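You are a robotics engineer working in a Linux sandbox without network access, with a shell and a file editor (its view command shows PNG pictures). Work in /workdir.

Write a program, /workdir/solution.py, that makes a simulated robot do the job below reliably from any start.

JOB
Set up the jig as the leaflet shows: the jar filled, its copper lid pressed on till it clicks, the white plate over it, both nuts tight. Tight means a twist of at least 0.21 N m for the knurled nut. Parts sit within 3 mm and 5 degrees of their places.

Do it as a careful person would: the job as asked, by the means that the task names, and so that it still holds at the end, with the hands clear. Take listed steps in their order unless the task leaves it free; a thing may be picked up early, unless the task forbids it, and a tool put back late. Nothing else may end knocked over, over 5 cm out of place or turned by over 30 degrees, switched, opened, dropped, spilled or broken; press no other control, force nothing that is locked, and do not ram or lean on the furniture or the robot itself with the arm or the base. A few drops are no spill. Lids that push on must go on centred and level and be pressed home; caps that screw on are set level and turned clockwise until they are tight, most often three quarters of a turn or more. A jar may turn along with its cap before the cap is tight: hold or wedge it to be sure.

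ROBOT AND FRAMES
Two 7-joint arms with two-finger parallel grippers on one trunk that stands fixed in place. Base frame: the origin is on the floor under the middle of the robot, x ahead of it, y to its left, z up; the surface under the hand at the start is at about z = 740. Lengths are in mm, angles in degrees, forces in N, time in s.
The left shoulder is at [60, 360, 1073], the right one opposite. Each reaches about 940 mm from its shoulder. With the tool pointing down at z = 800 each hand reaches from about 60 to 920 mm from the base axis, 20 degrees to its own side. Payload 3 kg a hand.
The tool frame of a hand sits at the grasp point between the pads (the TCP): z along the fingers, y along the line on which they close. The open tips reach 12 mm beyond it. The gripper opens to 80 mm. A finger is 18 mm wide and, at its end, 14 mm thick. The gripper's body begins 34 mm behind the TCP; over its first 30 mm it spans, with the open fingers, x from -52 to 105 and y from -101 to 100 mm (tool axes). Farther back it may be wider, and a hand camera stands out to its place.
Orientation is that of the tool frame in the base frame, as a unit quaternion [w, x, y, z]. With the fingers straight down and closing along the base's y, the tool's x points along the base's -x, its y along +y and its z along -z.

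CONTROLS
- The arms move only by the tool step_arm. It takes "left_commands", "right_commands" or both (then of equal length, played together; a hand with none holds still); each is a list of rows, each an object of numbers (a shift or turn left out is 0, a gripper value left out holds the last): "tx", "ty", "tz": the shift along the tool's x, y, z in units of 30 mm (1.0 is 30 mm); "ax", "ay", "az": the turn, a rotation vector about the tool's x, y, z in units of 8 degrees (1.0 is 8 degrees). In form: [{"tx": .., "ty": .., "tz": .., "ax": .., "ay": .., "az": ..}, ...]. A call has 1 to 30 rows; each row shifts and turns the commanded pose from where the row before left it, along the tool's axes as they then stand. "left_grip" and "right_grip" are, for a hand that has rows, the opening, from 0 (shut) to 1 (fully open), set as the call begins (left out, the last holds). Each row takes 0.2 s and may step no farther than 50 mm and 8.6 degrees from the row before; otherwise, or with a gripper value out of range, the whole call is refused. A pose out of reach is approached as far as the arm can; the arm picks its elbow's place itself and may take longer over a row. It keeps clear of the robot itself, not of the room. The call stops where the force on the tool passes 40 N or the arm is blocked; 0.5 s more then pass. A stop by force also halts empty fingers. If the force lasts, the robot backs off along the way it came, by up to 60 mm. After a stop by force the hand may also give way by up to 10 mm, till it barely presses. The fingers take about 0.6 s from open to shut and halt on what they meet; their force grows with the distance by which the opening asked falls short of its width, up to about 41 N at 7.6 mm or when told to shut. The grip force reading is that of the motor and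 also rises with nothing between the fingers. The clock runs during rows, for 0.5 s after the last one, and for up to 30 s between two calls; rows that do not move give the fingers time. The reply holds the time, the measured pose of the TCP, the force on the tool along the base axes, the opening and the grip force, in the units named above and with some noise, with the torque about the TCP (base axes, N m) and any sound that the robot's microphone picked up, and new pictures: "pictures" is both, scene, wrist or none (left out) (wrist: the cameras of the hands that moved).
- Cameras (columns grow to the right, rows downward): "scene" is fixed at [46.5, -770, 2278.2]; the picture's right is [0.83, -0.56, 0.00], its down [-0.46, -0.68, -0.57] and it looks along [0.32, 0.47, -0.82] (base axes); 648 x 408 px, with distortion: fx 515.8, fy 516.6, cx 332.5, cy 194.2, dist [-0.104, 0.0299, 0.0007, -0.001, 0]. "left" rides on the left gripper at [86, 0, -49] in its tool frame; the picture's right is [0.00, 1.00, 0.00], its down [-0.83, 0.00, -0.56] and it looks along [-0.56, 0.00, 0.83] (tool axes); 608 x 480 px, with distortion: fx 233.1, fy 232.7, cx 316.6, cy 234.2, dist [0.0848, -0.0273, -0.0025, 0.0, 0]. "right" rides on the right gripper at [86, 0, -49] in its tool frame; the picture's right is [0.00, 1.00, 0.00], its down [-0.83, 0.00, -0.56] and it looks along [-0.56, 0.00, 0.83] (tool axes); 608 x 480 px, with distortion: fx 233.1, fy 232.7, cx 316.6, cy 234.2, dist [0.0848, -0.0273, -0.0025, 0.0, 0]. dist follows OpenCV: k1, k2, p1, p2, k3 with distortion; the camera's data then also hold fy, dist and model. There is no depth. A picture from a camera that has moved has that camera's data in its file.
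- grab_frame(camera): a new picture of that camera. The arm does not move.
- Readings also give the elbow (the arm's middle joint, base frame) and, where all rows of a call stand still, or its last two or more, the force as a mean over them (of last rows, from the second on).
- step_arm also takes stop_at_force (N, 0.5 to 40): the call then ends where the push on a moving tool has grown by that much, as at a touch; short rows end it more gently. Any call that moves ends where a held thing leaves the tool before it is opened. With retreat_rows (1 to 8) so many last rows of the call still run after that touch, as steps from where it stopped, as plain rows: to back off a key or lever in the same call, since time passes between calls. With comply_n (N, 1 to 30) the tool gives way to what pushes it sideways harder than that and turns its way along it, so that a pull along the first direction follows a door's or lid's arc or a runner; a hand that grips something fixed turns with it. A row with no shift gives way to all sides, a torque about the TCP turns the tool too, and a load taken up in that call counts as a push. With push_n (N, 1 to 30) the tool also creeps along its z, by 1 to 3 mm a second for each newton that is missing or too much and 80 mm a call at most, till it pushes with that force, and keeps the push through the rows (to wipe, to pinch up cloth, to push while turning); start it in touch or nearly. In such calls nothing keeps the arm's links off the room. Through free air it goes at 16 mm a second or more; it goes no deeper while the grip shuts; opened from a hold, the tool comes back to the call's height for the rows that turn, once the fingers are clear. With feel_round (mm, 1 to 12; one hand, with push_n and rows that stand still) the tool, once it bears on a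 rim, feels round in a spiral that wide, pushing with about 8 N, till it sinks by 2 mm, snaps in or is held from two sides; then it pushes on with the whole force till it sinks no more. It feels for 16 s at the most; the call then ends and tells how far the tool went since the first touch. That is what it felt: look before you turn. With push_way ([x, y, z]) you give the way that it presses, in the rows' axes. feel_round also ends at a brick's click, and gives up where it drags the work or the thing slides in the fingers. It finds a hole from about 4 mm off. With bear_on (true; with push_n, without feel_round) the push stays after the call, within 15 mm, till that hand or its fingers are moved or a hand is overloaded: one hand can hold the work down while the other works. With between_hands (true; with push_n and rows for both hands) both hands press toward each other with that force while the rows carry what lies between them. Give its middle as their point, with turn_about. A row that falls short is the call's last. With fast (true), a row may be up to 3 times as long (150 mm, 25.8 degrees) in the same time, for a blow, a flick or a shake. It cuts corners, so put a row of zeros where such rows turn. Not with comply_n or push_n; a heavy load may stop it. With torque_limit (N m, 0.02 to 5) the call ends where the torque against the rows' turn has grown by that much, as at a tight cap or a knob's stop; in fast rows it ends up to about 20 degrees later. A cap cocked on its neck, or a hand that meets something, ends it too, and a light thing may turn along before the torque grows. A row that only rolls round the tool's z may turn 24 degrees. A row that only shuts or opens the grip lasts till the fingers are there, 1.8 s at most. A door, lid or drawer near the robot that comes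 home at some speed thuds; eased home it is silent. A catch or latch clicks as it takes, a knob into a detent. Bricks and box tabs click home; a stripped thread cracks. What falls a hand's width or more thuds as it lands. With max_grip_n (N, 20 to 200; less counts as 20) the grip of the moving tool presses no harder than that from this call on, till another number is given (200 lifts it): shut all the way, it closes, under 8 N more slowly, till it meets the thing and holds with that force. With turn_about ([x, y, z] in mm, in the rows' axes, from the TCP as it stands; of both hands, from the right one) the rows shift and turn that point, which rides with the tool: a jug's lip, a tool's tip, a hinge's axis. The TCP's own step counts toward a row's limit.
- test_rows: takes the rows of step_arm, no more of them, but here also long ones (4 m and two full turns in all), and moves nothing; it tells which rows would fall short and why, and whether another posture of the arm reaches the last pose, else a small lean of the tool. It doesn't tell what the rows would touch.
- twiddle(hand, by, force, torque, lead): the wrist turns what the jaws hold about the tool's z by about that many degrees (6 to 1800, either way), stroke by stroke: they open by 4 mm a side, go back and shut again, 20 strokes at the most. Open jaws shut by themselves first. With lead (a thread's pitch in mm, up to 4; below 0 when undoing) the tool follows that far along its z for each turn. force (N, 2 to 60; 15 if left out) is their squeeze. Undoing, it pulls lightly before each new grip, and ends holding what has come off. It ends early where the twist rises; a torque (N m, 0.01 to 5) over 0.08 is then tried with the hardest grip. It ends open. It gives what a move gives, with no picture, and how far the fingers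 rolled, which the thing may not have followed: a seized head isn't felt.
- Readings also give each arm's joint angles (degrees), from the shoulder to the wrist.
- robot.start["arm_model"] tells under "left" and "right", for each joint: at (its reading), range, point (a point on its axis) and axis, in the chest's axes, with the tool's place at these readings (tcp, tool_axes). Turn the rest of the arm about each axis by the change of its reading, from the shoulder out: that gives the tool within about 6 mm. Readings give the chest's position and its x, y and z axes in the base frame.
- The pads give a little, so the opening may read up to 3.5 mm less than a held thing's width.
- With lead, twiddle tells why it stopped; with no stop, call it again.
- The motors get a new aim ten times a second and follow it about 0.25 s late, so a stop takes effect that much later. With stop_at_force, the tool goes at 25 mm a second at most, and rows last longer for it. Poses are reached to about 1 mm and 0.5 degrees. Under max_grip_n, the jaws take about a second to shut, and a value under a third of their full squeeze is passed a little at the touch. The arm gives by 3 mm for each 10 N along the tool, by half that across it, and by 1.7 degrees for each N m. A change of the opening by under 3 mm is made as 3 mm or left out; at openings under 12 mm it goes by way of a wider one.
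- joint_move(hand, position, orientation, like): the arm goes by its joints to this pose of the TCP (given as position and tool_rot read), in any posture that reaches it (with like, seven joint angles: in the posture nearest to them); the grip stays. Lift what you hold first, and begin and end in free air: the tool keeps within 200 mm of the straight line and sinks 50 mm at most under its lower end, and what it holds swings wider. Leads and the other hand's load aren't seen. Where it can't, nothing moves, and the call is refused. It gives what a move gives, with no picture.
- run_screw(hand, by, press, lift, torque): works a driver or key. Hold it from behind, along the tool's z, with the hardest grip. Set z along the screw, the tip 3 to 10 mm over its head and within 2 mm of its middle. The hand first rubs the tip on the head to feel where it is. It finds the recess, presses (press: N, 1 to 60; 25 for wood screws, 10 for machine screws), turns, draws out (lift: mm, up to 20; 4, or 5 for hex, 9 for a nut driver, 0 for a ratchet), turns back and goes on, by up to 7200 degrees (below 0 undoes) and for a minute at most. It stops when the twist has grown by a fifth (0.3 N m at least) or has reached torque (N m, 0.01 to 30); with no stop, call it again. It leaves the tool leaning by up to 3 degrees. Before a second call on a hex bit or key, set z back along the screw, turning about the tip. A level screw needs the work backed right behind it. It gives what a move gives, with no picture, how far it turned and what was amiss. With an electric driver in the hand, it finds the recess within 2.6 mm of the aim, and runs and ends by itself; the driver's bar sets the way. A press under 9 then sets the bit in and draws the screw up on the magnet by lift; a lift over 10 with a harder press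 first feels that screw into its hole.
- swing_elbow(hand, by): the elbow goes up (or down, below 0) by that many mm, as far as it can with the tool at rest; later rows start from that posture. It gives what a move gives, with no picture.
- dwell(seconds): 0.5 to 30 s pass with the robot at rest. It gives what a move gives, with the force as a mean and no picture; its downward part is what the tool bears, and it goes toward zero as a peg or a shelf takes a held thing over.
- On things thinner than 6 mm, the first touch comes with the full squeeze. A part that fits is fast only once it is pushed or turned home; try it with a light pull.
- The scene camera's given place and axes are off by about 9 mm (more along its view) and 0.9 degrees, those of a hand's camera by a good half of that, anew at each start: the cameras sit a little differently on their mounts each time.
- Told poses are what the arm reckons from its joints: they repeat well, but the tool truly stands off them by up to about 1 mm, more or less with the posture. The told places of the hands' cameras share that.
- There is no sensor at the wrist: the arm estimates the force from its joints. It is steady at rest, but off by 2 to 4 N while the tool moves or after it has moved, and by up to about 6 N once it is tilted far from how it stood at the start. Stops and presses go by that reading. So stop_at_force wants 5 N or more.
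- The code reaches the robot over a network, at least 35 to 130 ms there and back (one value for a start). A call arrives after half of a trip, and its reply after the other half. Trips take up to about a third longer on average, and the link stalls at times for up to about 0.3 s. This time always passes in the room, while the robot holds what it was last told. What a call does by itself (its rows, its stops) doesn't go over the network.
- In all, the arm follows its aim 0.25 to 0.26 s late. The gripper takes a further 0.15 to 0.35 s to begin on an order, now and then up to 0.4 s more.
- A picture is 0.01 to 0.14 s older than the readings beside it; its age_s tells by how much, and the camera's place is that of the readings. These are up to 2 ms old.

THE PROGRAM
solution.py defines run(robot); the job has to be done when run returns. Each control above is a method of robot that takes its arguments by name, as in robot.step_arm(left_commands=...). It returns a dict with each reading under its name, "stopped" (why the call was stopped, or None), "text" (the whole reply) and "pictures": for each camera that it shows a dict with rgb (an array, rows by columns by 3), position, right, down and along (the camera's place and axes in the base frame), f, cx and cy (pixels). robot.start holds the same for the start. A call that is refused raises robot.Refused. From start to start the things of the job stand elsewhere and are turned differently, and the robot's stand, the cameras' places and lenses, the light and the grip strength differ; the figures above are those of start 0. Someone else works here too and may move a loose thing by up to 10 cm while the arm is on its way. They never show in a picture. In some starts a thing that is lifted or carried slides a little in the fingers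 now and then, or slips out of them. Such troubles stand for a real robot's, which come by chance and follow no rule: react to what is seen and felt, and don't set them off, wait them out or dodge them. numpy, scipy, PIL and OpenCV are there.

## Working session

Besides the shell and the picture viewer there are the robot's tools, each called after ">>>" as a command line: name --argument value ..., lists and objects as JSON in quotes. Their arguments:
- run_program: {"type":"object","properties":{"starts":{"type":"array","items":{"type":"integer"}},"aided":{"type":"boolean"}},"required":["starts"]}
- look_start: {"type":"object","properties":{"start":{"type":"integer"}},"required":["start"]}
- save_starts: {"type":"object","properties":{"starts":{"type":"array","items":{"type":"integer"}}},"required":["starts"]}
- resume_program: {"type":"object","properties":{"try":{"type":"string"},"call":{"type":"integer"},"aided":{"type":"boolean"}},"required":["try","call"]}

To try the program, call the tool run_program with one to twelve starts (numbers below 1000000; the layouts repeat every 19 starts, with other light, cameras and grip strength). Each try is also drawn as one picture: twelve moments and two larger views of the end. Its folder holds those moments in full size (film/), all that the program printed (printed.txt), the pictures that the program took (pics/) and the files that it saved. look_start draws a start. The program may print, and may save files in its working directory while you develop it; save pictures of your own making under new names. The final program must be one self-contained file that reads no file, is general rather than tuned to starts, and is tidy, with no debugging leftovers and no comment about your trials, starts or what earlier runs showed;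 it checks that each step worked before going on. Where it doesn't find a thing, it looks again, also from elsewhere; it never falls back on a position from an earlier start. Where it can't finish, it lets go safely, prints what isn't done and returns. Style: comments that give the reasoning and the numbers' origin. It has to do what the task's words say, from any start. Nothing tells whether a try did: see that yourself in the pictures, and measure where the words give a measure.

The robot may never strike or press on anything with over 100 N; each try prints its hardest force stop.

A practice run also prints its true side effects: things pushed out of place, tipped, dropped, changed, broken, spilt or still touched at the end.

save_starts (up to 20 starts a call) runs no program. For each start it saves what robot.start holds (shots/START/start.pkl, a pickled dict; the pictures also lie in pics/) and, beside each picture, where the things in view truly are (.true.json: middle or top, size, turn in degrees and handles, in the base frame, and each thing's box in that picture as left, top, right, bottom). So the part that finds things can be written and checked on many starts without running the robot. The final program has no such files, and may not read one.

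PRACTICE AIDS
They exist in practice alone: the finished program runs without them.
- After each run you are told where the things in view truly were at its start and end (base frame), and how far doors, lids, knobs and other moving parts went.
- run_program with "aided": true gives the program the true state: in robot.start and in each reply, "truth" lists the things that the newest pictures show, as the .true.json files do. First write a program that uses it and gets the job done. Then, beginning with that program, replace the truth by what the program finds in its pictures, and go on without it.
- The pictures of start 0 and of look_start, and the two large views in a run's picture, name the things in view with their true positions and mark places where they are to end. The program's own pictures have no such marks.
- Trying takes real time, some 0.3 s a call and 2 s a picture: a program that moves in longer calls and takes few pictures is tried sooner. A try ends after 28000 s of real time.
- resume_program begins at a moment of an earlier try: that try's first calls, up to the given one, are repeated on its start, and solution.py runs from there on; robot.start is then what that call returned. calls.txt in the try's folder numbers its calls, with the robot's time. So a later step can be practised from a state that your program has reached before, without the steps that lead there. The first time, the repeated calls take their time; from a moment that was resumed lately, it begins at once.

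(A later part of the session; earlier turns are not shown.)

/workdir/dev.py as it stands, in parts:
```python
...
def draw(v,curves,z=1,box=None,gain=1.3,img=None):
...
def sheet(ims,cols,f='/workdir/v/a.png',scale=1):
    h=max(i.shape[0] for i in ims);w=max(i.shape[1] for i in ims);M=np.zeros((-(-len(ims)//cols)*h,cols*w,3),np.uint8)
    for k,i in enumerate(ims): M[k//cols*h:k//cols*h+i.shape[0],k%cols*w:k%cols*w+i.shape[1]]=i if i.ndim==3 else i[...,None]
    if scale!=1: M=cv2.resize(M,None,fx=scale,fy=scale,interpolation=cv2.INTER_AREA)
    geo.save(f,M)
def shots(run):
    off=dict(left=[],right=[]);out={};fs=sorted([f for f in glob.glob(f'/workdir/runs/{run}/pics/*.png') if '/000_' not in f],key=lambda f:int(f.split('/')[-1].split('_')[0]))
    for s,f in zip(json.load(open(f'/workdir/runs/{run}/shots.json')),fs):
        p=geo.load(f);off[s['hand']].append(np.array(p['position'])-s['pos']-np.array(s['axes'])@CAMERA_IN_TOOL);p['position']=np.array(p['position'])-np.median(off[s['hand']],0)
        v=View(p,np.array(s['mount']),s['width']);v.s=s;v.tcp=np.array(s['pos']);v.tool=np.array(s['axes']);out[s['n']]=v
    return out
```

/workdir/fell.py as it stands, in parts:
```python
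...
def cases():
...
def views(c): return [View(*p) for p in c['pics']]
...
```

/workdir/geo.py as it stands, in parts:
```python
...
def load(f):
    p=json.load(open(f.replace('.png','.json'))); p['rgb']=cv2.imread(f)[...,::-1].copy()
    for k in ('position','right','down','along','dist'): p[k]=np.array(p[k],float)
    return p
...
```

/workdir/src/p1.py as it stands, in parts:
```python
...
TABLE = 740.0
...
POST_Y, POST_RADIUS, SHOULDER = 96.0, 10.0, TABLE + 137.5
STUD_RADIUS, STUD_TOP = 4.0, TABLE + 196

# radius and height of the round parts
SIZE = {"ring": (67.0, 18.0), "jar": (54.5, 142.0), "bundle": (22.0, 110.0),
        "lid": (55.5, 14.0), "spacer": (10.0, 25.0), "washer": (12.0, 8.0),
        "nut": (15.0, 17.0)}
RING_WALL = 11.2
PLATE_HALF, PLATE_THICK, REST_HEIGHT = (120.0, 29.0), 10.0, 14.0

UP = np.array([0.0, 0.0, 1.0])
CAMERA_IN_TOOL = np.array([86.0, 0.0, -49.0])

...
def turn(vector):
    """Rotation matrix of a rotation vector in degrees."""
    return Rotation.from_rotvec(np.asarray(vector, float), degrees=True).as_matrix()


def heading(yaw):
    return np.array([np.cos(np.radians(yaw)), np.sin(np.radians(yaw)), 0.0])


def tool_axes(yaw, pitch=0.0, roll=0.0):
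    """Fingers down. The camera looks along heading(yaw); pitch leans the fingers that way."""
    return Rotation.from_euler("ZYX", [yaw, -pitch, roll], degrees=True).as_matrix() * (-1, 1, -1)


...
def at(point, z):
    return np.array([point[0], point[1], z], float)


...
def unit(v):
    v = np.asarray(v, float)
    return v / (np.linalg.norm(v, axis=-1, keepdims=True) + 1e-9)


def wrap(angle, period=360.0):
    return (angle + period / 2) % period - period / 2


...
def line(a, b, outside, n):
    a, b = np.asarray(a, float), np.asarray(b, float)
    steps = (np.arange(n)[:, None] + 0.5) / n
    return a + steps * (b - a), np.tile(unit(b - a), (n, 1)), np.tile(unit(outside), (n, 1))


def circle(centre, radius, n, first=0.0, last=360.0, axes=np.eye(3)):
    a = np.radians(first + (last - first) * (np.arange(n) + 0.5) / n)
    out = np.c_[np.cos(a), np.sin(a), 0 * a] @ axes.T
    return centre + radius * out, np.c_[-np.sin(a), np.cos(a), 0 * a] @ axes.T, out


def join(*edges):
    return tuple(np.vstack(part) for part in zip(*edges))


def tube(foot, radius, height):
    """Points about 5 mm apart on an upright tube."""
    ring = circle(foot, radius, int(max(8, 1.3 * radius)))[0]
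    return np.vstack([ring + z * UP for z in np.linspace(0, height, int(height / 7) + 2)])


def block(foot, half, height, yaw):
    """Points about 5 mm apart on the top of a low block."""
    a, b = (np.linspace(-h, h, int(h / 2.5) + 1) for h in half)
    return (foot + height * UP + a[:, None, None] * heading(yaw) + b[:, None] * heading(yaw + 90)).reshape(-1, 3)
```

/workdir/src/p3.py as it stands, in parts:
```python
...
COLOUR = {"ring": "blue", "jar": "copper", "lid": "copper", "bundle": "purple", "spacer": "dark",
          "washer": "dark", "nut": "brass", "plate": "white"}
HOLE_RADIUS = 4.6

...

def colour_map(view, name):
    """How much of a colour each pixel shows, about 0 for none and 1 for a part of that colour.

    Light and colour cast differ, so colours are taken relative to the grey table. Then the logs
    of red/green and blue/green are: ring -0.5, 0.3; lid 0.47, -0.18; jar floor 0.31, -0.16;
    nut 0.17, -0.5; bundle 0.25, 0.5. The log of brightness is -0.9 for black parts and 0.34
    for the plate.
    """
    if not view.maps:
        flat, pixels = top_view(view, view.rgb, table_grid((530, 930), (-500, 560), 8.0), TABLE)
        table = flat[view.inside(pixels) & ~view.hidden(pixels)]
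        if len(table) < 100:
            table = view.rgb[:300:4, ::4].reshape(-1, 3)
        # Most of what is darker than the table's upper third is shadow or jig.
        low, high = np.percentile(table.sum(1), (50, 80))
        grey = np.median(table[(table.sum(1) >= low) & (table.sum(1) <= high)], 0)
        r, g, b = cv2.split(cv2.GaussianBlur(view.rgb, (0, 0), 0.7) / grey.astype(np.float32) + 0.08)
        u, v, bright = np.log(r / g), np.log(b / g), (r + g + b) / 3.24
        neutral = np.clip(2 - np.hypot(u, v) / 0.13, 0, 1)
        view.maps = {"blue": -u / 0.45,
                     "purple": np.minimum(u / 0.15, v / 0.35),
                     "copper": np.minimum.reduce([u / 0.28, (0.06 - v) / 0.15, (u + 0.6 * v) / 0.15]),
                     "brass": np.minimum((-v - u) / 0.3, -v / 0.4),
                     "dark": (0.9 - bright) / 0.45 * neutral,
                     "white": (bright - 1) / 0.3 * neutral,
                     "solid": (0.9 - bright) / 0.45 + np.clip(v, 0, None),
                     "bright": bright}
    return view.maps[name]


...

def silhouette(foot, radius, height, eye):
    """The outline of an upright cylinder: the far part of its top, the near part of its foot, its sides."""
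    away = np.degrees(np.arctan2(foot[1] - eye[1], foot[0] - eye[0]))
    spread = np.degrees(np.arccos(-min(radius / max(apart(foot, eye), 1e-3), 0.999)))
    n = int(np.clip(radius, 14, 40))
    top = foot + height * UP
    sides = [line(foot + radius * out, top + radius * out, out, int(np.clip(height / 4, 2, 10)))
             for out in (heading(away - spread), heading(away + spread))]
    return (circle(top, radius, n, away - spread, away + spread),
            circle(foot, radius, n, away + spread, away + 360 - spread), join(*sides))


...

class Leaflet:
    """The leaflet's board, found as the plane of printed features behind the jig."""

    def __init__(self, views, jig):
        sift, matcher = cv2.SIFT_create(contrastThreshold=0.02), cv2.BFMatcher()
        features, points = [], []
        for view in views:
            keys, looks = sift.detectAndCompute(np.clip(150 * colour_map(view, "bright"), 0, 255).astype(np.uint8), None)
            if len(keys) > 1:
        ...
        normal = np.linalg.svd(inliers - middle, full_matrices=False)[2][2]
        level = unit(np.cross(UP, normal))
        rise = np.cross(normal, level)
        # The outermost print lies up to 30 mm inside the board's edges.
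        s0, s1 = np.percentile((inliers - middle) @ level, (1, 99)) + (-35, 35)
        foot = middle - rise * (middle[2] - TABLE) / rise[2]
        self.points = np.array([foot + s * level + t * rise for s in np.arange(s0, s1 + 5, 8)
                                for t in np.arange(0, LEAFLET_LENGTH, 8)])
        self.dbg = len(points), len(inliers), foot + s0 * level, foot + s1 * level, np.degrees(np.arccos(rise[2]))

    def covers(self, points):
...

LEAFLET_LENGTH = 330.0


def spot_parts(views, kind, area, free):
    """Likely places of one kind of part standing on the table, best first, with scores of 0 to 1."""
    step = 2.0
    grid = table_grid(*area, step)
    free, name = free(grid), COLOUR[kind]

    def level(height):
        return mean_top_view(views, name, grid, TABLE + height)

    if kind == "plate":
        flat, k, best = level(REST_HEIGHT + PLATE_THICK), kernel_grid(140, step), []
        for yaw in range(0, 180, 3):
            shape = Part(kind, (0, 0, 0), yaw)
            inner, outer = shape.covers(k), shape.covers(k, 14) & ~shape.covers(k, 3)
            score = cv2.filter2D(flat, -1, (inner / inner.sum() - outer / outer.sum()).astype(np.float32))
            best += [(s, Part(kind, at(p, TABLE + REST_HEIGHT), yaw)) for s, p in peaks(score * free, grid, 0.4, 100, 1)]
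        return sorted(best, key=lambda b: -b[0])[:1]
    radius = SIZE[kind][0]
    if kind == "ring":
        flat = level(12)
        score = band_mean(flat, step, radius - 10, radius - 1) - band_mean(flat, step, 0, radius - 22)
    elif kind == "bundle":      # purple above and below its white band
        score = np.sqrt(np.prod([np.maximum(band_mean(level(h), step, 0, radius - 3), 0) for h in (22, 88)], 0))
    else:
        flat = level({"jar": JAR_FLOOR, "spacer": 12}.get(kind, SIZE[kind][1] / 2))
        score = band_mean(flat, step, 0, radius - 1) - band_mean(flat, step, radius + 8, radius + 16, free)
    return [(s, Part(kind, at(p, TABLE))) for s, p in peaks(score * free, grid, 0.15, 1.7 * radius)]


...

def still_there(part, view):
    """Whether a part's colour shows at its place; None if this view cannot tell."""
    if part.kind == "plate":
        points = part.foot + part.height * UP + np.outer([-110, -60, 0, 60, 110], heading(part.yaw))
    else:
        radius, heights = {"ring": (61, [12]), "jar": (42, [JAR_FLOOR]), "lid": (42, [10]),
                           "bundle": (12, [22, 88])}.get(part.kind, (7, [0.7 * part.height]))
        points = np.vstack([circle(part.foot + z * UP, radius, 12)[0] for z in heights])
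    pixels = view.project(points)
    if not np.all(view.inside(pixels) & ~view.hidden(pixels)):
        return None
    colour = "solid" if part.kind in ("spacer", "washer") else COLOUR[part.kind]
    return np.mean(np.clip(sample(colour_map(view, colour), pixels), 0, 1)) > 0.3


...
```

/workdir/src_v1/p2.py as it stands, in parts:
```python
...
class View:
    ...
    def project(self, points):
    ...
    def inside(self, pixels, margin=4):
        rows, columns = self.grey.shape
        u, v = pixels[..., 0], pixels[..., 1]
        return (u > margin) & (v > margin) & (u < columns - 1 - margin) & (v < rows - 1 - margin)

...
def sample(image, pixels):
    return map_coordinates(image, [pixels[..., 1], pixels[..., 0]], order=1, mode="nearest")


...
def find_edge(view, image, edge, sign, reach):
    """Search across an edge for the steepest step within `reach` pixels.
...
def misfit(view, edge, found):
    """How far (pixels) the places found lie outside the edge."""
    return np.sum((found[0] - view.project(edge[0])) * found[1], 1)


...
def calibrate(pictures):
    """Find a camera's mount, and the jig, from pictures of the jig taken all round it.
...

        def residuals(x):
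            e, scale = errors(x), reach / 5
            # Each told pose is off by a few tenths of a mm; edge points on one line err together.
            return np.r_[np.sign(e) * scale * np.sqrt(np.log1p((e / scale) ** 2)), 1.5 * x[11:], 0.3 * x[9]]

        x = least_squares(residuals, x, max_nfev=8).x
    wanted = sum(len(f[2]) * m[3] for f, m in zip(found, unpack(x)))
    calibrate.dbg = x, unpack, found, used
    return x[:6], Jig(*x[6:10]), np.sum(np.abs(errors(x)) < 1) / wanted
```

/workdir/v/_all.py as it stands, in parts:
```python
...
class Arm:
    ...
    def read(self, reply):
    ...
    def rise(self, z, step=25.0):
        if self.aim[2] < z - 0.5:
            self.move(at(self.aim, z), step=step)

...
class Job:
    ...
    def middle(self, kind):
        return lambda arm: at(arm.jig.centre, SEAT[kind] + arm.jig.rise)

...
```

```bash
cd /workdir; cat exp/drop.py; python -c "
from fell import *
for i,c in enumerate(cases()): print(i,c['run'],c['kind'],c['c'],c['tilt'],len(c['pics']))
"; python - <<'E'
import json
print(json.dumps(json.load(open('/workdir/shots/0/pics/000_scene.true.json'))['things'][:30])[:2500])
E
```

```text
def _run(self):
    self.robot.kind='x'
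    self.get_bearings()
    rng=np.random.default_rng(int(self.left.position[0]*10+self.loose[0].foot[0]*100))
    kinds=['lid','jar','ring','plate','bundle','spacer','spacer','nut','nut','washer']
    rng.shuffle(kinds)
    for kind in kinds:
        self.note('==','the '+kind)
        parts=[p for p in self.loose if p.kind==kind]
        if not parts: continue
        cost,part,grip=self.plan_pick(parts,(self.left,self.right),PITCHES)
        if part is None: continue
        arm=grip.arm; self.doubted=True; self.survey=lambda *a:None
        try: self.pick(part,grip)
        except (Retry,Failed) as e:
            self.note('skip',e); 
            if part in self.loose: self.loose.remove(part)
            if 'slipped' not in str(e): continue
        else:
            goal=at(self.jig.post(arm.side) if kind in('spacer','nut','washer') else self.jig.centre,arm.aim[2]); way=goal-arm.aim; f=rng.uniform(0,.8)
            arm.move(arm.aim+f*way,arm.angles+np.r_[0,rng.uniform(-10,10,2)],step=30)
            arm.move(arm.aim+unit(way)*rng.choice([1,100]),step=25,opening=grip.opening)
        arm.jaws(80); here=arm.position.copy()
        arm.move(at(here,1080),(0,0,0)); arm.look()
        T=[t for t in self.robot.rep['truth'] if t['name'].split()[-1]==kind]
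        if not T: self.note('LOST',kind); continue
        t=max(T,key=lambda t:min([apart(t['centre'],p.foot) for p in self.loose if p.kind==kind]+[50])-.1*apart(t['centre'],here))
        c=np.array(t['centre'],float); n0=self.robot.n
        try:
            for d,yaw in ((-60,0),(40,70),(30,-90),(40,-175)):
                self.glance(arm,at(c,1000)+rng.uniform(-40,40,3)*(1,1,0)+d*heading(yaw*arm.side),yaw*arm.side)
        except Retry: pass
        self.note('FELL',kind,c,'yaw',t['yaw'],'tilt',t['tilt'],'from',here,'shots',n0,self.robot.n)
Job.run=_run
0 019_start20 nut [725. -88. 754.] 151.0 4
1 019_start20 plate [677. -57. 770.] 13.0 4
2 019_start20 nut [ 899. -173.  748.] 180.0 4
3 019_start20 washer [ 803. -130.  744.] 0.0 4
4 019_start20 lid [650. 317. 747.] 0.0 4
5 019_start20 jar [996. 326. 795.] 90.0 4
6 019_start21 washer [ 774. -303.  744.] 180.0 4
7 019_start21 plate [673.  -2. 766.] 3.0 4
8 019_start21 nut [ 857. -311.  748.] 0.0 4
9 019_start21 lid [627.  41. 766.] 23.0 4
10 019_start21 jar [804. 459. 795.] 90.0 4
11 019_start21 nut [ 948. -357.  748.] 180.0 4
12 019_start21 ring [ 825. -144.  749.] 0.0 4
13 019_start22 washer [ 698. -295.  744.] 180.0 4
14 019_start22 nut [ 911. -125.  752.] 43.0 4
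15 019_start22 spacer [632.  -5. 750.] 90.0 4
16 019_start22 lid [585. 149. 747.] 180.0 4
17 019_start22 nut [ 873. -127.  748.] 0.0 4
18 019_start22 ring [843. -88. 764.] 2.0 4
19 019_start22 spacer [632.  -5. 750.] 90.0 4
20 019_start22 plate [542. -39. 745.] 180.0 4
21 019_start23 washer [ 741. -182.  752.] 90.0 4
22 019_start23 bundle [571. 292. 771.] 100.0 4
23 019_start23 spacer [ 646. -171.  750.] 90.0 4
24 019_start23 nut [ 950. -264.  748.] 0.0 4
25 019_start23 lid [642. 146. 754.] 172.0 4
26 019_start23 jar [808. 251. 811.] 0.0 4
27 019_start23 nut [ 842. -219.  752.] 43.0 4
28 019_start23 ring [786.  40. 763.] 3.0 4
29 019_start24 washer [ 677. -190.  744.] 180.0 4
30 019_start24 ring [ 766. -143.  749.] 0.0 4
31 019_start24 spacer [610. -28. 750.] 90.0 4
32 019_start24 plate [692. -61. 766.] 2.0 4
33 019_start24 nut [ 750. -112.  748.] 0.0 4
34 019_start24 jar [ 918. -128.  794.] 90.0 4
35 019_start24 bundle [594. 379. 795.] 0.0 4
36 019_start25 jar [982. 336. 795.] 90.0 4
37 019_start25 ring [707. -64. 759.] 9.0 4
38 019_start25 bundle [784. 359. 762.] 90.0 4
39 019_start25 nut [ 648. -192.  748.] 180.0 4
40 019_start25 nut [ 648. -192.  748.] 180.0 4
41 019_start25 spacer [686. -90. 750.] 90.0 4
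42 019_start25 washer [ 712. -107.  744.] 180.0 4
43 019_start26 nut [ 994. -568.  748.] 180.0 4
44 019_start26 spacer [786. -90. 752.] 180.0 4
45 019_start26 lid [748.  49. 763.] 0.0 4
46 019_start26 nut [798.   0. 760.] 180.0 4
47 019_start26 jar [825. 235. 811.] 0.0 4
48 019_start26 ring [814.  36. 768.] 17.0 4
49 019_start26 bundle [794. 394. 762.] 90.0 4
50 019_start26 washer [ 750. -156.  744.] 180.0 4
51 019_start26 plate [ 624. -118.  756.] 15.0 4
52 019_start27 bundle [594. 404. 761.] 90.0 4
53 019_start27 lid [589. 135. 747.] 0.0 4
54 019_start27 spacer [760. -95. 750.] 90.0 4
55 019_start27 jar [1079.  299.  795.] 90.0 4
56 019_start27 ring [826. 197. 756.] 174.0 4
57 019_start27 washer [ 679. -116.  744.] 0.0 4
58 019_start27 nut [ 574. -278.  748.] 180.0 4
59 019_start27 nut [ 574. -278.  748.] 180.0 4
[{"name": "nest ring", "centre": [847.0, -197.0, 749.0], "size": [134.0, 134.0, 18.0], "yaw": -87.0, "tilt": 0, "foot_top_z": [740.0, 758.0], "box": [409, 207, 447, 242]}, {"name": "sample jar", "centre": [804.0, 288.0, 811.0], "size": [109.0, 109.0, 142.0], "yaw": -93.0, "tilt": 0, "foot_top_z": [740.0, 882.0], "box": [325, 108, 354, 149]}, {"name": "white hold-down plate", "centre": [623.0, -185.0, 759.0], "size": [240.0, 58.0, 10.0], "yaw": -87.0, "tilt": 0, "foot_top_z": [754.0, 764.0], "box": [345, 223, 404, 285]}, {"name": "sample bundle", "centre": [593.0, 373.0, 795.0], "size": [44.0, 44.0, 110.0], "yaw": -76.0, "tilt": 0, "foot_top_z": [740.0, 850.0], "box": [273, 128, 286, 154]}, {"name": "sample bundle", "centre": [672.0, 378.0, 795.0], "size": [44.0, 44.0, 110.0], "yaw": -93.0, "tilt": 0, "foot_top_z": [740.0, 850.0], "box": [291, 118, 303, 145]}, {"name": "sample bundle", "centre": [798.0, 405.0, 795.0], "size": [44.0, 44.0, 110.0], "yaw": -75.0,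 "tilt": 0, "foot_top_z": [740.0, 850.0], "box": [315, 100, 326, 127]}, {"name": "black spacer", "centre": [795.0, -95.0, 752.0], "size": [20.0, 20.0, 25.0], "yaw": -103.0, "tilt": 0, "foot_top_z": [740.0, 765.0]}, {"name": "thick washer", "centre": [739.0, -190.0, 744.0], "size": [24.0, 24.0, 8.0], "yaw": -121.0, "tilt": 0, "foot_top_z": [740.0, 748.0], "box": [398, 235, 405, 242]}, {"name": "black spacer", "centre": [755.0, -94.0, 752.0], "size": [20.0, 20.0, 25.0], "yaw": -112.0, "tilt": 0, "foot_top_z": [740.0, 765.0], "box": [386, 211, 392, 219]}, {"name": "thick washer", "centre": [719.0, -311.0, 744.0], "size": [24.0, 24.0, 8.0], "yaw": -70.0, "tilt": 0, "foot_top_z": [740.0, 748.0], "box": [415, 264, 423, 272]}, {"name": "copper sample lid", "centre": [598.0, 219.0, 747.0], "size": [111.0, 111.0, 14.0], "yaw": -93.0, "tilt": 0, "foot_top_z": [740.0, 754.0], "box": [288, 163, 309, 180]}, {"name": "knurled nut", "centre": [771.0, -340.0, 748.0], "size": [30.0, 30.0, 17.0], "yaw": -84.0, "tilt": 0, "foot_top_z": [740.0, 757.0], "box": [433, 261, 442, 270]}, {"name": "knurled nut", "centre": [823.0, -324.0, 748.0], "size": [30.0, 30.0, 17.0], "yaw": -81.0, "tilt": 0, "foot_top_z": [740.0, 757.0], "box": [442, 250, 451, 259]}, {"name": "plate rest", "centre": [623.0, -185.0, 747.0], "size": [140.0, 60.0, 14.0], "yaw": -87.0, "tilt": 0, "foot_top_z": [740.0, 754.0]}]
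```

```bash
cd /workdir; cp -r src src_v2; python - <<'E'
import re
p1=open('src/p1.py').read()
p1=p1.replace('''# radius and height of the round parts
SIZE = {"ring": (67.0, 18.0), "jar": (54.5, 142.0), "bundle": (22.0, 110.0),
        "lid": (55.5, 14.0), "spacer": (10.0, 25.0), "washer": (12.0, 8.0),
        "nut": (15.0, 17.0)}
RING_WALL = 11.2
PLATE_HALF, PLATE_THICK, REST_HEIGHT = (120.0, 29.0), 10.0, 14.0
''','''# Each part's radius (of the plate, half its length) and height.
SIZE = {"ring": (67.0, 18.0), "jar": (54.5, 142.0), "bundle": (22.0, 110.0), "lid": (55.5, 14.0),
        "spacer": (10.0, 25.0), "plate": (120.0, 10.0), "washer": (12.0, 8.0), "nut": (14.7, 17.0)}
RING_WALL, JAR_FLOOR, NUT_COLLAR, HOLE_RADIUS = 11.2, 4.0, (8.0, 5.0), 4.6
PLATE_HALF, REST_HALF, REST_HEIGHT = (120.0, 29.0), (72.0, 32.0), 14.0
LEAFLET_LENGTH = 330.0
REVERSIBLE = ("ring", "spacer", "plate", "washer")      # the same either way up
''')
p1=p1.replace('''def heading(yaw):''','''def spin(yaw):
    c, s = np.cos(np.radians(yaw)), np.sin(np.radians(yaw))
    return np.array([[c, -s, 0.0], [s, c, 0.0], [0.0, 0.0, 1.0]])


def heading(yaw):''')
p1=p1.replace('''def tool_axes(yaw''','''def bearing(vector):
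    return float(np.degrees(np.arctan2(vector[1], vector[0])))


def frame_about(axis, yaw):
    """The frame with this z axis whose y axis is nearest to heading(yaw + 90)."""
    across = heading(yaw + 90)
    across = unit(across - (across @ axis) * axis)
    return np.array([np.cross(across, axis), across, axis]).T


def tool_axes(yaw''')
p1=p1.replace('''def circle(centre, radius, n, first=0.0, last=360.0, axes=np.eye(3)):
    a = np.radians(first + (last - first) * (np.arange(n) + 0.5) / n)
    out = np.c_[np.cos(a), np.sin(a), 0 * a] @ axes.T
    return centre + radius * out, np.c_[-np.sin(a), np.cos(a), 0 * a] @ axes.T, out
''','''def circle(centre, radius, n, first=0.0, last=360.0, outward=1.0, upward=0.0):
    a = np.radians(first + (last - first) * (np.arange(n) + 0.5) / n)
    out = np.c_[np.cos(a), np.sin(a), 0 * a]
    return centre + radius * out, np.c_[-np.sin(a), np.cos(a), 0 * a], outward * out + upward * UP
''')
p1=p1.replace('''UP = np.array([0.0, 0.0, 1.0])
''','''ORIGIN, UP = np.zeros(3), np.array([0.0, 0.0, 1.0])
''')
open('src/p1.py','w').write(p1)

p3=open('src/p3.py').read()
a=p3.index('HOLE_RADIUS = 4.6'); b=p3.index('def colour_map')
p3=p3[:a]+'''

def skin(kind):
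    """Points on a part in its own frame, for keeping clear of it."""
    radius, height = SIZE[kind]
    if kind == "plate":
        return np.vstack([block(ORIGIN, PLATE_HALF, z, 0) for z in (0, height)])
    if kind == "nut":
        collar = NUT_COLLAR[1]
        return np.vstack([tube(collar * UP, radius, height - collar), tube(ORIGIN, NUT_COLLAR[0], height)])
    radii = {"jar": (radius, radius - 2), "ring": (radius, radius - RING_WALL)}
    return np.vstack([tube(ORIGIN, r, height) for r in radii.get(kind, np.arange(radius, 0, -8))])


SKIN = {kind: skin(kind) for kind in SIZE}


class Part:
    """The middle of a part's foot and its axes: z is its own up, x the plate's long way or the jar's label."""

    def __init__(self, kind, foot, axes=np.eye(3)):
        self.kind, self.foot, self.axes = kind, np.array(foot, float), axes
        self.radius, self.height = SIZE[kind]
        self.axis, self.yaw = axes[:, 2], bearing(axes[:, 0])
        self.middle = self.foot + self.axis * self.height / 2
        self.tilt = float(np.degrees(np.arccos(np.clip(self.axis[2], -1, 1))))

    def __str__(self):
        return f"{self.kind} at ({self.middle[0]:.0f}, {self.middle[1]:.0f})"

    @classmethod
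    def about(cls, kind, middle, axes):
        return cls(kind, middle - axes[:, 2] * SIZE[kind][1] / 2, axes)

    def reversed(self):
        return Part.about(self.kind, self.middle, self.axes * (1, -1, -1))

    def surface(self):
        return self.foot + SKIN[self.kind] @ self.axes.T

    def covers(self, points, margin=0.0):
        """Which points lie over or under the part."""
        flat = np.asarray(points, float)[..., :2]
        if self.kind != "plate" and self.tilt < 10:
            return np.linalg.norm(flat - self.middle[:2], axis=-1) < self.radius + margin
        return cKDTree(self.surface()[:, :2]).query(flat, distance_upper_bound=margin + 4)[0] < np.inf


'''+p3[b:]
a=p3.index('def silhouette'); b=p3.index('class Leaflet')
p3=p3[:a]+'''def silhouette(radius, low, high, eye):
    """The outline of a cylinder round the z axis: an arc of each end, and its two sides."""
    near = bearing(eye)
    spread = np.degrees(np.arccos(min(radius / max(np.hypot(*eye[:2]), 1e-3), 0.999)))
    arcs = {False: (near - spread, near + spread), True: (near + spread, near + 360 - spread)}
    n = int(np.clip(radius, 14, 40))
    sides = [line(radius * out + low * UP, radius * out + high * UP, out, int(np.clip((high - low) / 4, 2, 10)))
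             for out in (heading(near - spread), heading(near + spread))]
    return (circle(high * UP, radius, n, *arcs[bool(eye[2] > high)], upward=1),
            circle(low * UP, radius, n, *arcs[bool(eye[2] < low)], upward=-1), join(*sides))


def outline(kind, eye):
    """The edges that show a part, each with the colour that ends there. All is in the part's own frame."""
    (radius, height), colour, near = SIZE[kind], COLOUR[kind], bearing(eye)
    facing, hidden = (height, 0.0) if eye[2] > height / 2 else (0.0, height)    # its two ends
    if kind == "plate":
        edges = []
        for s in (1, -1):
            edges.append(circle(np.array([s * POST_Y, 0, facing]), HOLE_RADIUS, 24, outward=-1))
            for yaw, (a, b) in ((0, PLATE_HALF), (90, PLATE_HALF[::-1])):
                m, way = facing * UP + s * a * heading(yaw), (b - 6) * heading(yaw + 90)
                edges.append(line(m - way, m + way, s * heading(yaw), int(b / 4)))
        return [(join(*edges), "bright")]
    if kind == "jar":       # clear, but for its copper floor and the glint along its rim
        rim = circle(height * UP, radius + 0.3, 50), circle(height * UP, radius - 2.3, 50, outward=-1)
        return [(circle(JAR_FLOOR * UP, radius - 1.5, 40), colour), (join(*rim), "bright")]
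    if kind == "lid":       # its flange hides its wall
        return [(circle((height - 1) * UP, radius - 0.5, 70), colour)]
    if kind == "bundle":    # loose wrappers of radius 19.5 on both sides of a white band from 44 to 66 mm
        spread = np.degrees(np.arccos(min(radius / max(np.hypot(*eye[:2]), 1e-3), 0.999)))
        band = [circle(z * UP, radius, 22, near - spread, near + spread, 0, way) for z, way in ((44, -1), (66, 1))]
        return [(join(*(silhouette(19.5, z, z + 24, eye)[2] for z in (14, 72))), "solid"), (join(*band), "bright")]
    if kind == "nut":       # the knurled head hides most of the collar
        edges = [(join(*silhouette(radius - 0.1, NUT_COLLAR[1], height, eye)), colour)]
        if abs(eye[2] - facing) > 0.3 * np.linalg.norm(eye):
            edges.append((circle(facing * UP, STUD_RADIUS + 0.2, 20, outward=-1), "bright"))
        return edges
    edges = silhouette(radius, 0, height, eye)
    if kind == "ring":
        edges += (circle(facing * UP, radius - RING_WALL, 30, near - 80, near + 80, outward=-1),
                  circle(hidden * UP, radius - RING_WALL, 30, near + 100, near + 260, outward=-1))
    return [(join(*edges), colour)]


def fit_part(part, views, reach=5.0, z_doubt=0.7, tilt_doubt=0.01):
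    """Lay a part's outline on the views. Gives the part as fitted and the share of its outline seen.

    reach is how far (mm) it may lie from where it is thought to be, z_doubt the doubt in its height.
    """
    def posed(x):
        return Part.about(part.kind, part.middle + x[:3], part.axes @ turn(x[3:6]))

    def placed(edge, guess):
        return guess.foot + edge[0] @ guess.axes.T, edge[1] @ guess.axes.T, edge[2] @ guess.axes.T

    # x: the shift, the turn about the part's own axes, and the blur that moves all edges out or in alike
    x = np.zeros(7)
    doubts = np.array([30, 30, z_doubt / 2, tilt_doubt / 2, tilt_doubt / 2, 20 if part.kind == "plate" else 0.01, 0.3])
    for mm in (reach, reach / 2, 1.0, 1.0):
        guess, matches, seen = posed(x), [], 0
        for view in views:
            pixels = np.clip(mm * view.focal[0] / np.linalg.norm(view.place - guess.middle), 1.5, 14)
            for edge, colour in outline(part.kind, (view.place - guess.foot) @ guess.axes):
                found = find_edge(view, colour_map(view, colour), placed(edge, guess), -1, pixels)
                clear = view.inside(found[0]) & ~view.hidden(found[0])
                matches.append((view, edge, found, clear & (found[2] > (0.02 if part.kind == "jar" else 0.045))))
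                seen += clear.sum()

        def errors(x):
            guess = posed(x)
            return np.concatenate([(misfit(v, placed(edge, guess), f) - x[6])[ok] for v, edge, f, ok in matches])

        def residuals(x):
            e, scale = errors(x), max(mm / 3, 0.6)
            return np.r_[np.sign(e) * scale * np.sqrt(np.log1p((e / scale) ** 2)), x / doubts]

        x = least_squares(residuals, x, max_nfev=6).x
    return posed(x), np.sum(np.abs(errors(x)) < 1.2) / max(seen, 20)


'''+p3[b:]
p3=p3.replace('''LEAFLET_LENGTH = 330.0


''','')
p3=p3.replace('level(REST_HEIGHT + PLATE_THICK)','level(REST_HEIGHT + SIZE[kind][1])')
p3=p3.replace('''            shape = Part(kind, (0, 0, 0), yaw)
            inner, outer = shape.covers(k), shape.covers(k, 14) & ~shape.covers(k, 3)
''','''            beyond = np.max(abs(k @ spin(yaw)[:2, :2]) - PLATE_HALF, -1)
            inner, outer = beyond < 0, (beyond > 3) & (beyond < 14)
''')
p3=p3.replace('Part(kind, at(p, TABLE + REST_HEIGHT), yaw))','Part(kind, at(p, TABLE + REST_HEIGHT), spin(yaw)))')
p3=p3.replace('''        self.dbg = len(points), len(inliers), foot + s0 * level, foot + s1 * level, np.degrees(np.arccos(rise[2]))
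''','')
a=p3.index('def still_there')
p3=p3[:a]+'''def marks(kind):
    """Points, in a part's own frame, just inside the edges of what shows its colour."""
    radius, height = SIZE[kind]
    if kind == "plate":
        return np.array([(x, y, z) for x in np.linspace(-117, 117, 14) for y in (-26, 26) for z in (2, 8)])
    circles = {"ring": [(r, z) for r in (radius - 2, radius - RING_WALL + 2) for z in (2, height - 2)],
               "jar": [(radius - 5, JAR_FLOOR), (radius - 20, JAR_FLOOR)],
               "lid": [(radius - 3, height - 1.5), (radius - 8, 2)],
               "bundle": [(15, z) for z in (12, 38, 72, 98)],
               "nut": [(radius - 1.2, NUT_COLLAR[1] + 1.2), (radius - 1.2, height - 1.2), (NUT_COLLAR[0] - 1, 1)]}
    circles = circles.get(kind, [(radius - 1.2, 1.2), (radius - 1.2, height - 1.2)])
    return np.vstack([circle(z * UP, r, 16)[0] for r, z in circles])


def colour_at(part, view):
    """How much of its colour shows at a part's place; None if the view does not hold it all."""
    pixels = view.project(part.foot + marks(part.kind) @ part.axes.T)
    if not np.all(view.inside(pixels) & ~view.hidden(pixels)):
        return None
    colour = "solid" if COLOUR[part.kind] == "dark" else COLOUR[part.kind]
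    return np.mean(np.clip(sample(colour_map(view, colour), pixels), 0, 1))


def with_label(jar, views):
    """The jar with its x axis toward its label: a purple stripe, 82 degrees long, runs 86 mm over its foot."""
    angles = np.arange(0, 360, 2.0)
    total, weight = np.zeros(len(angles)), np.full(len(angles), 1e-3)
    points, _, out = (e @ jar.axes.T for e in circle(86 * UP, jar.radius, len(angles), -1, 359))
    for view in views:
        pixels = view.project(jar.foot + points)
        facing = np.abs(np.sum(unit(view.place - jar.foot - points) * out, 1)) * (view.inside(pixels) & ~view.hidden(pixels))
        total += facing * np.clip(sample(colour_map(view, "purple"), pixels), 0, 1)
        weight += facing
    purple = np.minimum(total / weight, 0.5) - 0.25
    fit = gaussian_filter1d([np.sum(purple[abs(wrap(angles - a)) <= 41]) for a in angles], 1.5, mode="wrap")
    return Part("jar", jar.foot, jar.axes @ spin(angles[np.argmax(fit)]))
'''
open('src/p3.py','w').write(p3)
p2=open('src/p2.py').read()
p2=p2.replace("    calibrate.dbg = x, unpack, found, used\n","")
open('src/p2.py','w').write(p2)
E
cat t4.py; cat geo.py | head -30
```

```text
from dev import *
C=pickle.load(open('v/cal.pkl','rb'))
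for s in map(int,sys.argv[1:]):
    T=truth_of(s);t0=time.time()
    V=[View(p,C[s,h][0]) for h in('left','right') for p in pics(f'012_start{s}',h)]
    J=Jig(*C[s,'right'][1]);L=Leaflet([V[i] for i in (0,1,7,8,9,10,16,17)],J)
    taken=lambda g:((abs(g[...,0]-740)<80)&(abs(g[...,1]-50)<127))|L.covers(g)
    P=find_parts(V,(WORK_X,WORK_Y),taken,dict(ring=1,jar=1,lid=1,plate=1,bundle=3,nut=2,spacer=2,washer=2))
    o=[]
    for p in P:
        t=min([t for t in T if p.kind in t['name'].split()[-1]],key=lambda t:apart(t['centre'],p.foot));o.append(f"{p.kind[:2]}{apart(t['centre'],p.foot):.1f}")
        o[-1]+='/%d'%sum(still_there(p,v)==False for v in V)
        if p.kind=='jar':
            a=label_way(p,views_of(p.foot,V,8));o.append(f"[{wrap(a-t['yaw']-270):.0f} w{2*(label_way.dbg>.25).sum()} {label_way.dbg.max():.2f}]")
        if p.kind=='plate':o.append(f"[{wrap(p.yaw-t['yaw'],180):.1f}]")
    print(s,len(P),*o,round(time.time()-t0))
import numpy as np, cv2, json, pickle
def K(p): return np.array([[p['f'],0,p['cx']],[0,p['fy'],p['cy']],[0,0,1.]])
def Rc(p): return np.array([p['right'],p['down'],p['along']],float).T
def proj(p,P):
    P=np.atleast_2d(np.asarray(P,float)); c=(P-np.asarray(p['position']))@Rc(p)
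    return cv2.projectPoints(c,np.zeros(3),np.zeros(3),K(p),np.asarray(p['dist'],float))[0].reshape(-1,2)
def rays(p,uv):
    uv=np.asarray(uv,float).reshape(-1,1,2)
    n=cv2.undistortPointsIter(uv,K(p),np.asarray(p['dist'],float),None,None,(3,50,1e-9)).reshape(-1,2)
    d=np.c_[n,np.ones(len(n))]@Rc(p).T
    return d/np.linalg.norm(d,axis=1,keepdims=True)
def onz(p,uv,z):
    d=rays(p,uv); o=np.asarray(p['position'])
    return o+d*((z-o[2])/d[:,2])[:,None]
def tri(obs):
    A=np.zeros((3,3));b=np.zeros(3)
    for p,uv in obs:
        d=rays(p,uv)[0];M=np.eye(3)-np.outer(d,d);A+=M;b+=M@np.asarray(p['position'])
    return np.linalg.solve(A,b)
def load(f):
    p=json.load(open(f.replace('.png','.json'))); p['rgb']=cv2.imread(f)[...,::-1].copy()
    for k in ('position','right','down','along','dist'): p[k]=np.array(p[k],float)
    return p
def ortho(p,x0,x1,y0,y1,z,res=1.0):
    xs=np.arange(x1,x0,-res); ys=np.arange(y1,y0,-res)
    X,Y=np.meshgrid(xs,ys,indexing='ij')
    uv=proj(p,np.c_[X.ravel(),Y.ravel(),np.full(X.size,z)]).astype(np.float32).reshape(*X.shape,2)
    return cv2.remap(p['rgb'],uv[...,0],uv[...,1],cv2.INTER_CUBIC)
def save(f,rgb): cv2.imwrite(f,rgb[...,::-1])
```

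```bash
cd /workdir; python - <<'E'
from fell import *
S=shots('017_start13'); print(list(S))
C=cases()
ims=[draw(S[n],[],1,gain=1.5) for n in (282,290)]+[draw(v,[],1,gain=1.5) for v in views(C[54])[:2]]
sheet(ims,2)
E
```

```text
[3, 5, 7, 9, 11, 13, 15, 17, 19, 22, 24, 26, 28, 30, 32, 34, 36, 38, 40, 46, 49, 51, 53, 55, 57, 61, 63, 69, 71, 73, 76, 81, 83, 87, 90, 96, 98, 103, 105, 107, 110, 113, 115, 119, 121, 125, 127, 131, 133, 135, 138, 143, 146, 150, 152, 154, 158, 160, 166, 168, 170, 173, 178, 181, 185, 187, 189, 193, 195, 201, 203, 205, 208, 213, 216, 220, 222, 224, 230, 232, 238, 240, 242, 245, 250, 252, 254, 259, 262, 267, 269, 275, 277, 279, 282, 285, 287, 291, 293, 299, 301, 307, 309, 311, 314, 319, 321, 325, 328, 334, 336, 341, 343, 345, 348, 353, 355, 357, 361, 363, 369, 371, 377, 379, 381, 384, 389, 391, 395, 398, 404, 406, 412, 414, 416, 419, 424, 426, 430]Traceback (most recent call last):
  File "<stdin>", line 4, in <module>
KeyError: 290
```

```bash
cd /workdir; python - <<'E'
from fell import *
S=shots('017_start13')
C=cases()
ims=[draw(S[n],[],1,gain=1.5) for n in (282,291,395)]+[draw(v,[],1,gain=1.5) for v in views(C[54])[:1]]
sheet(ims,2)
E
```

```text
(no output)
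```

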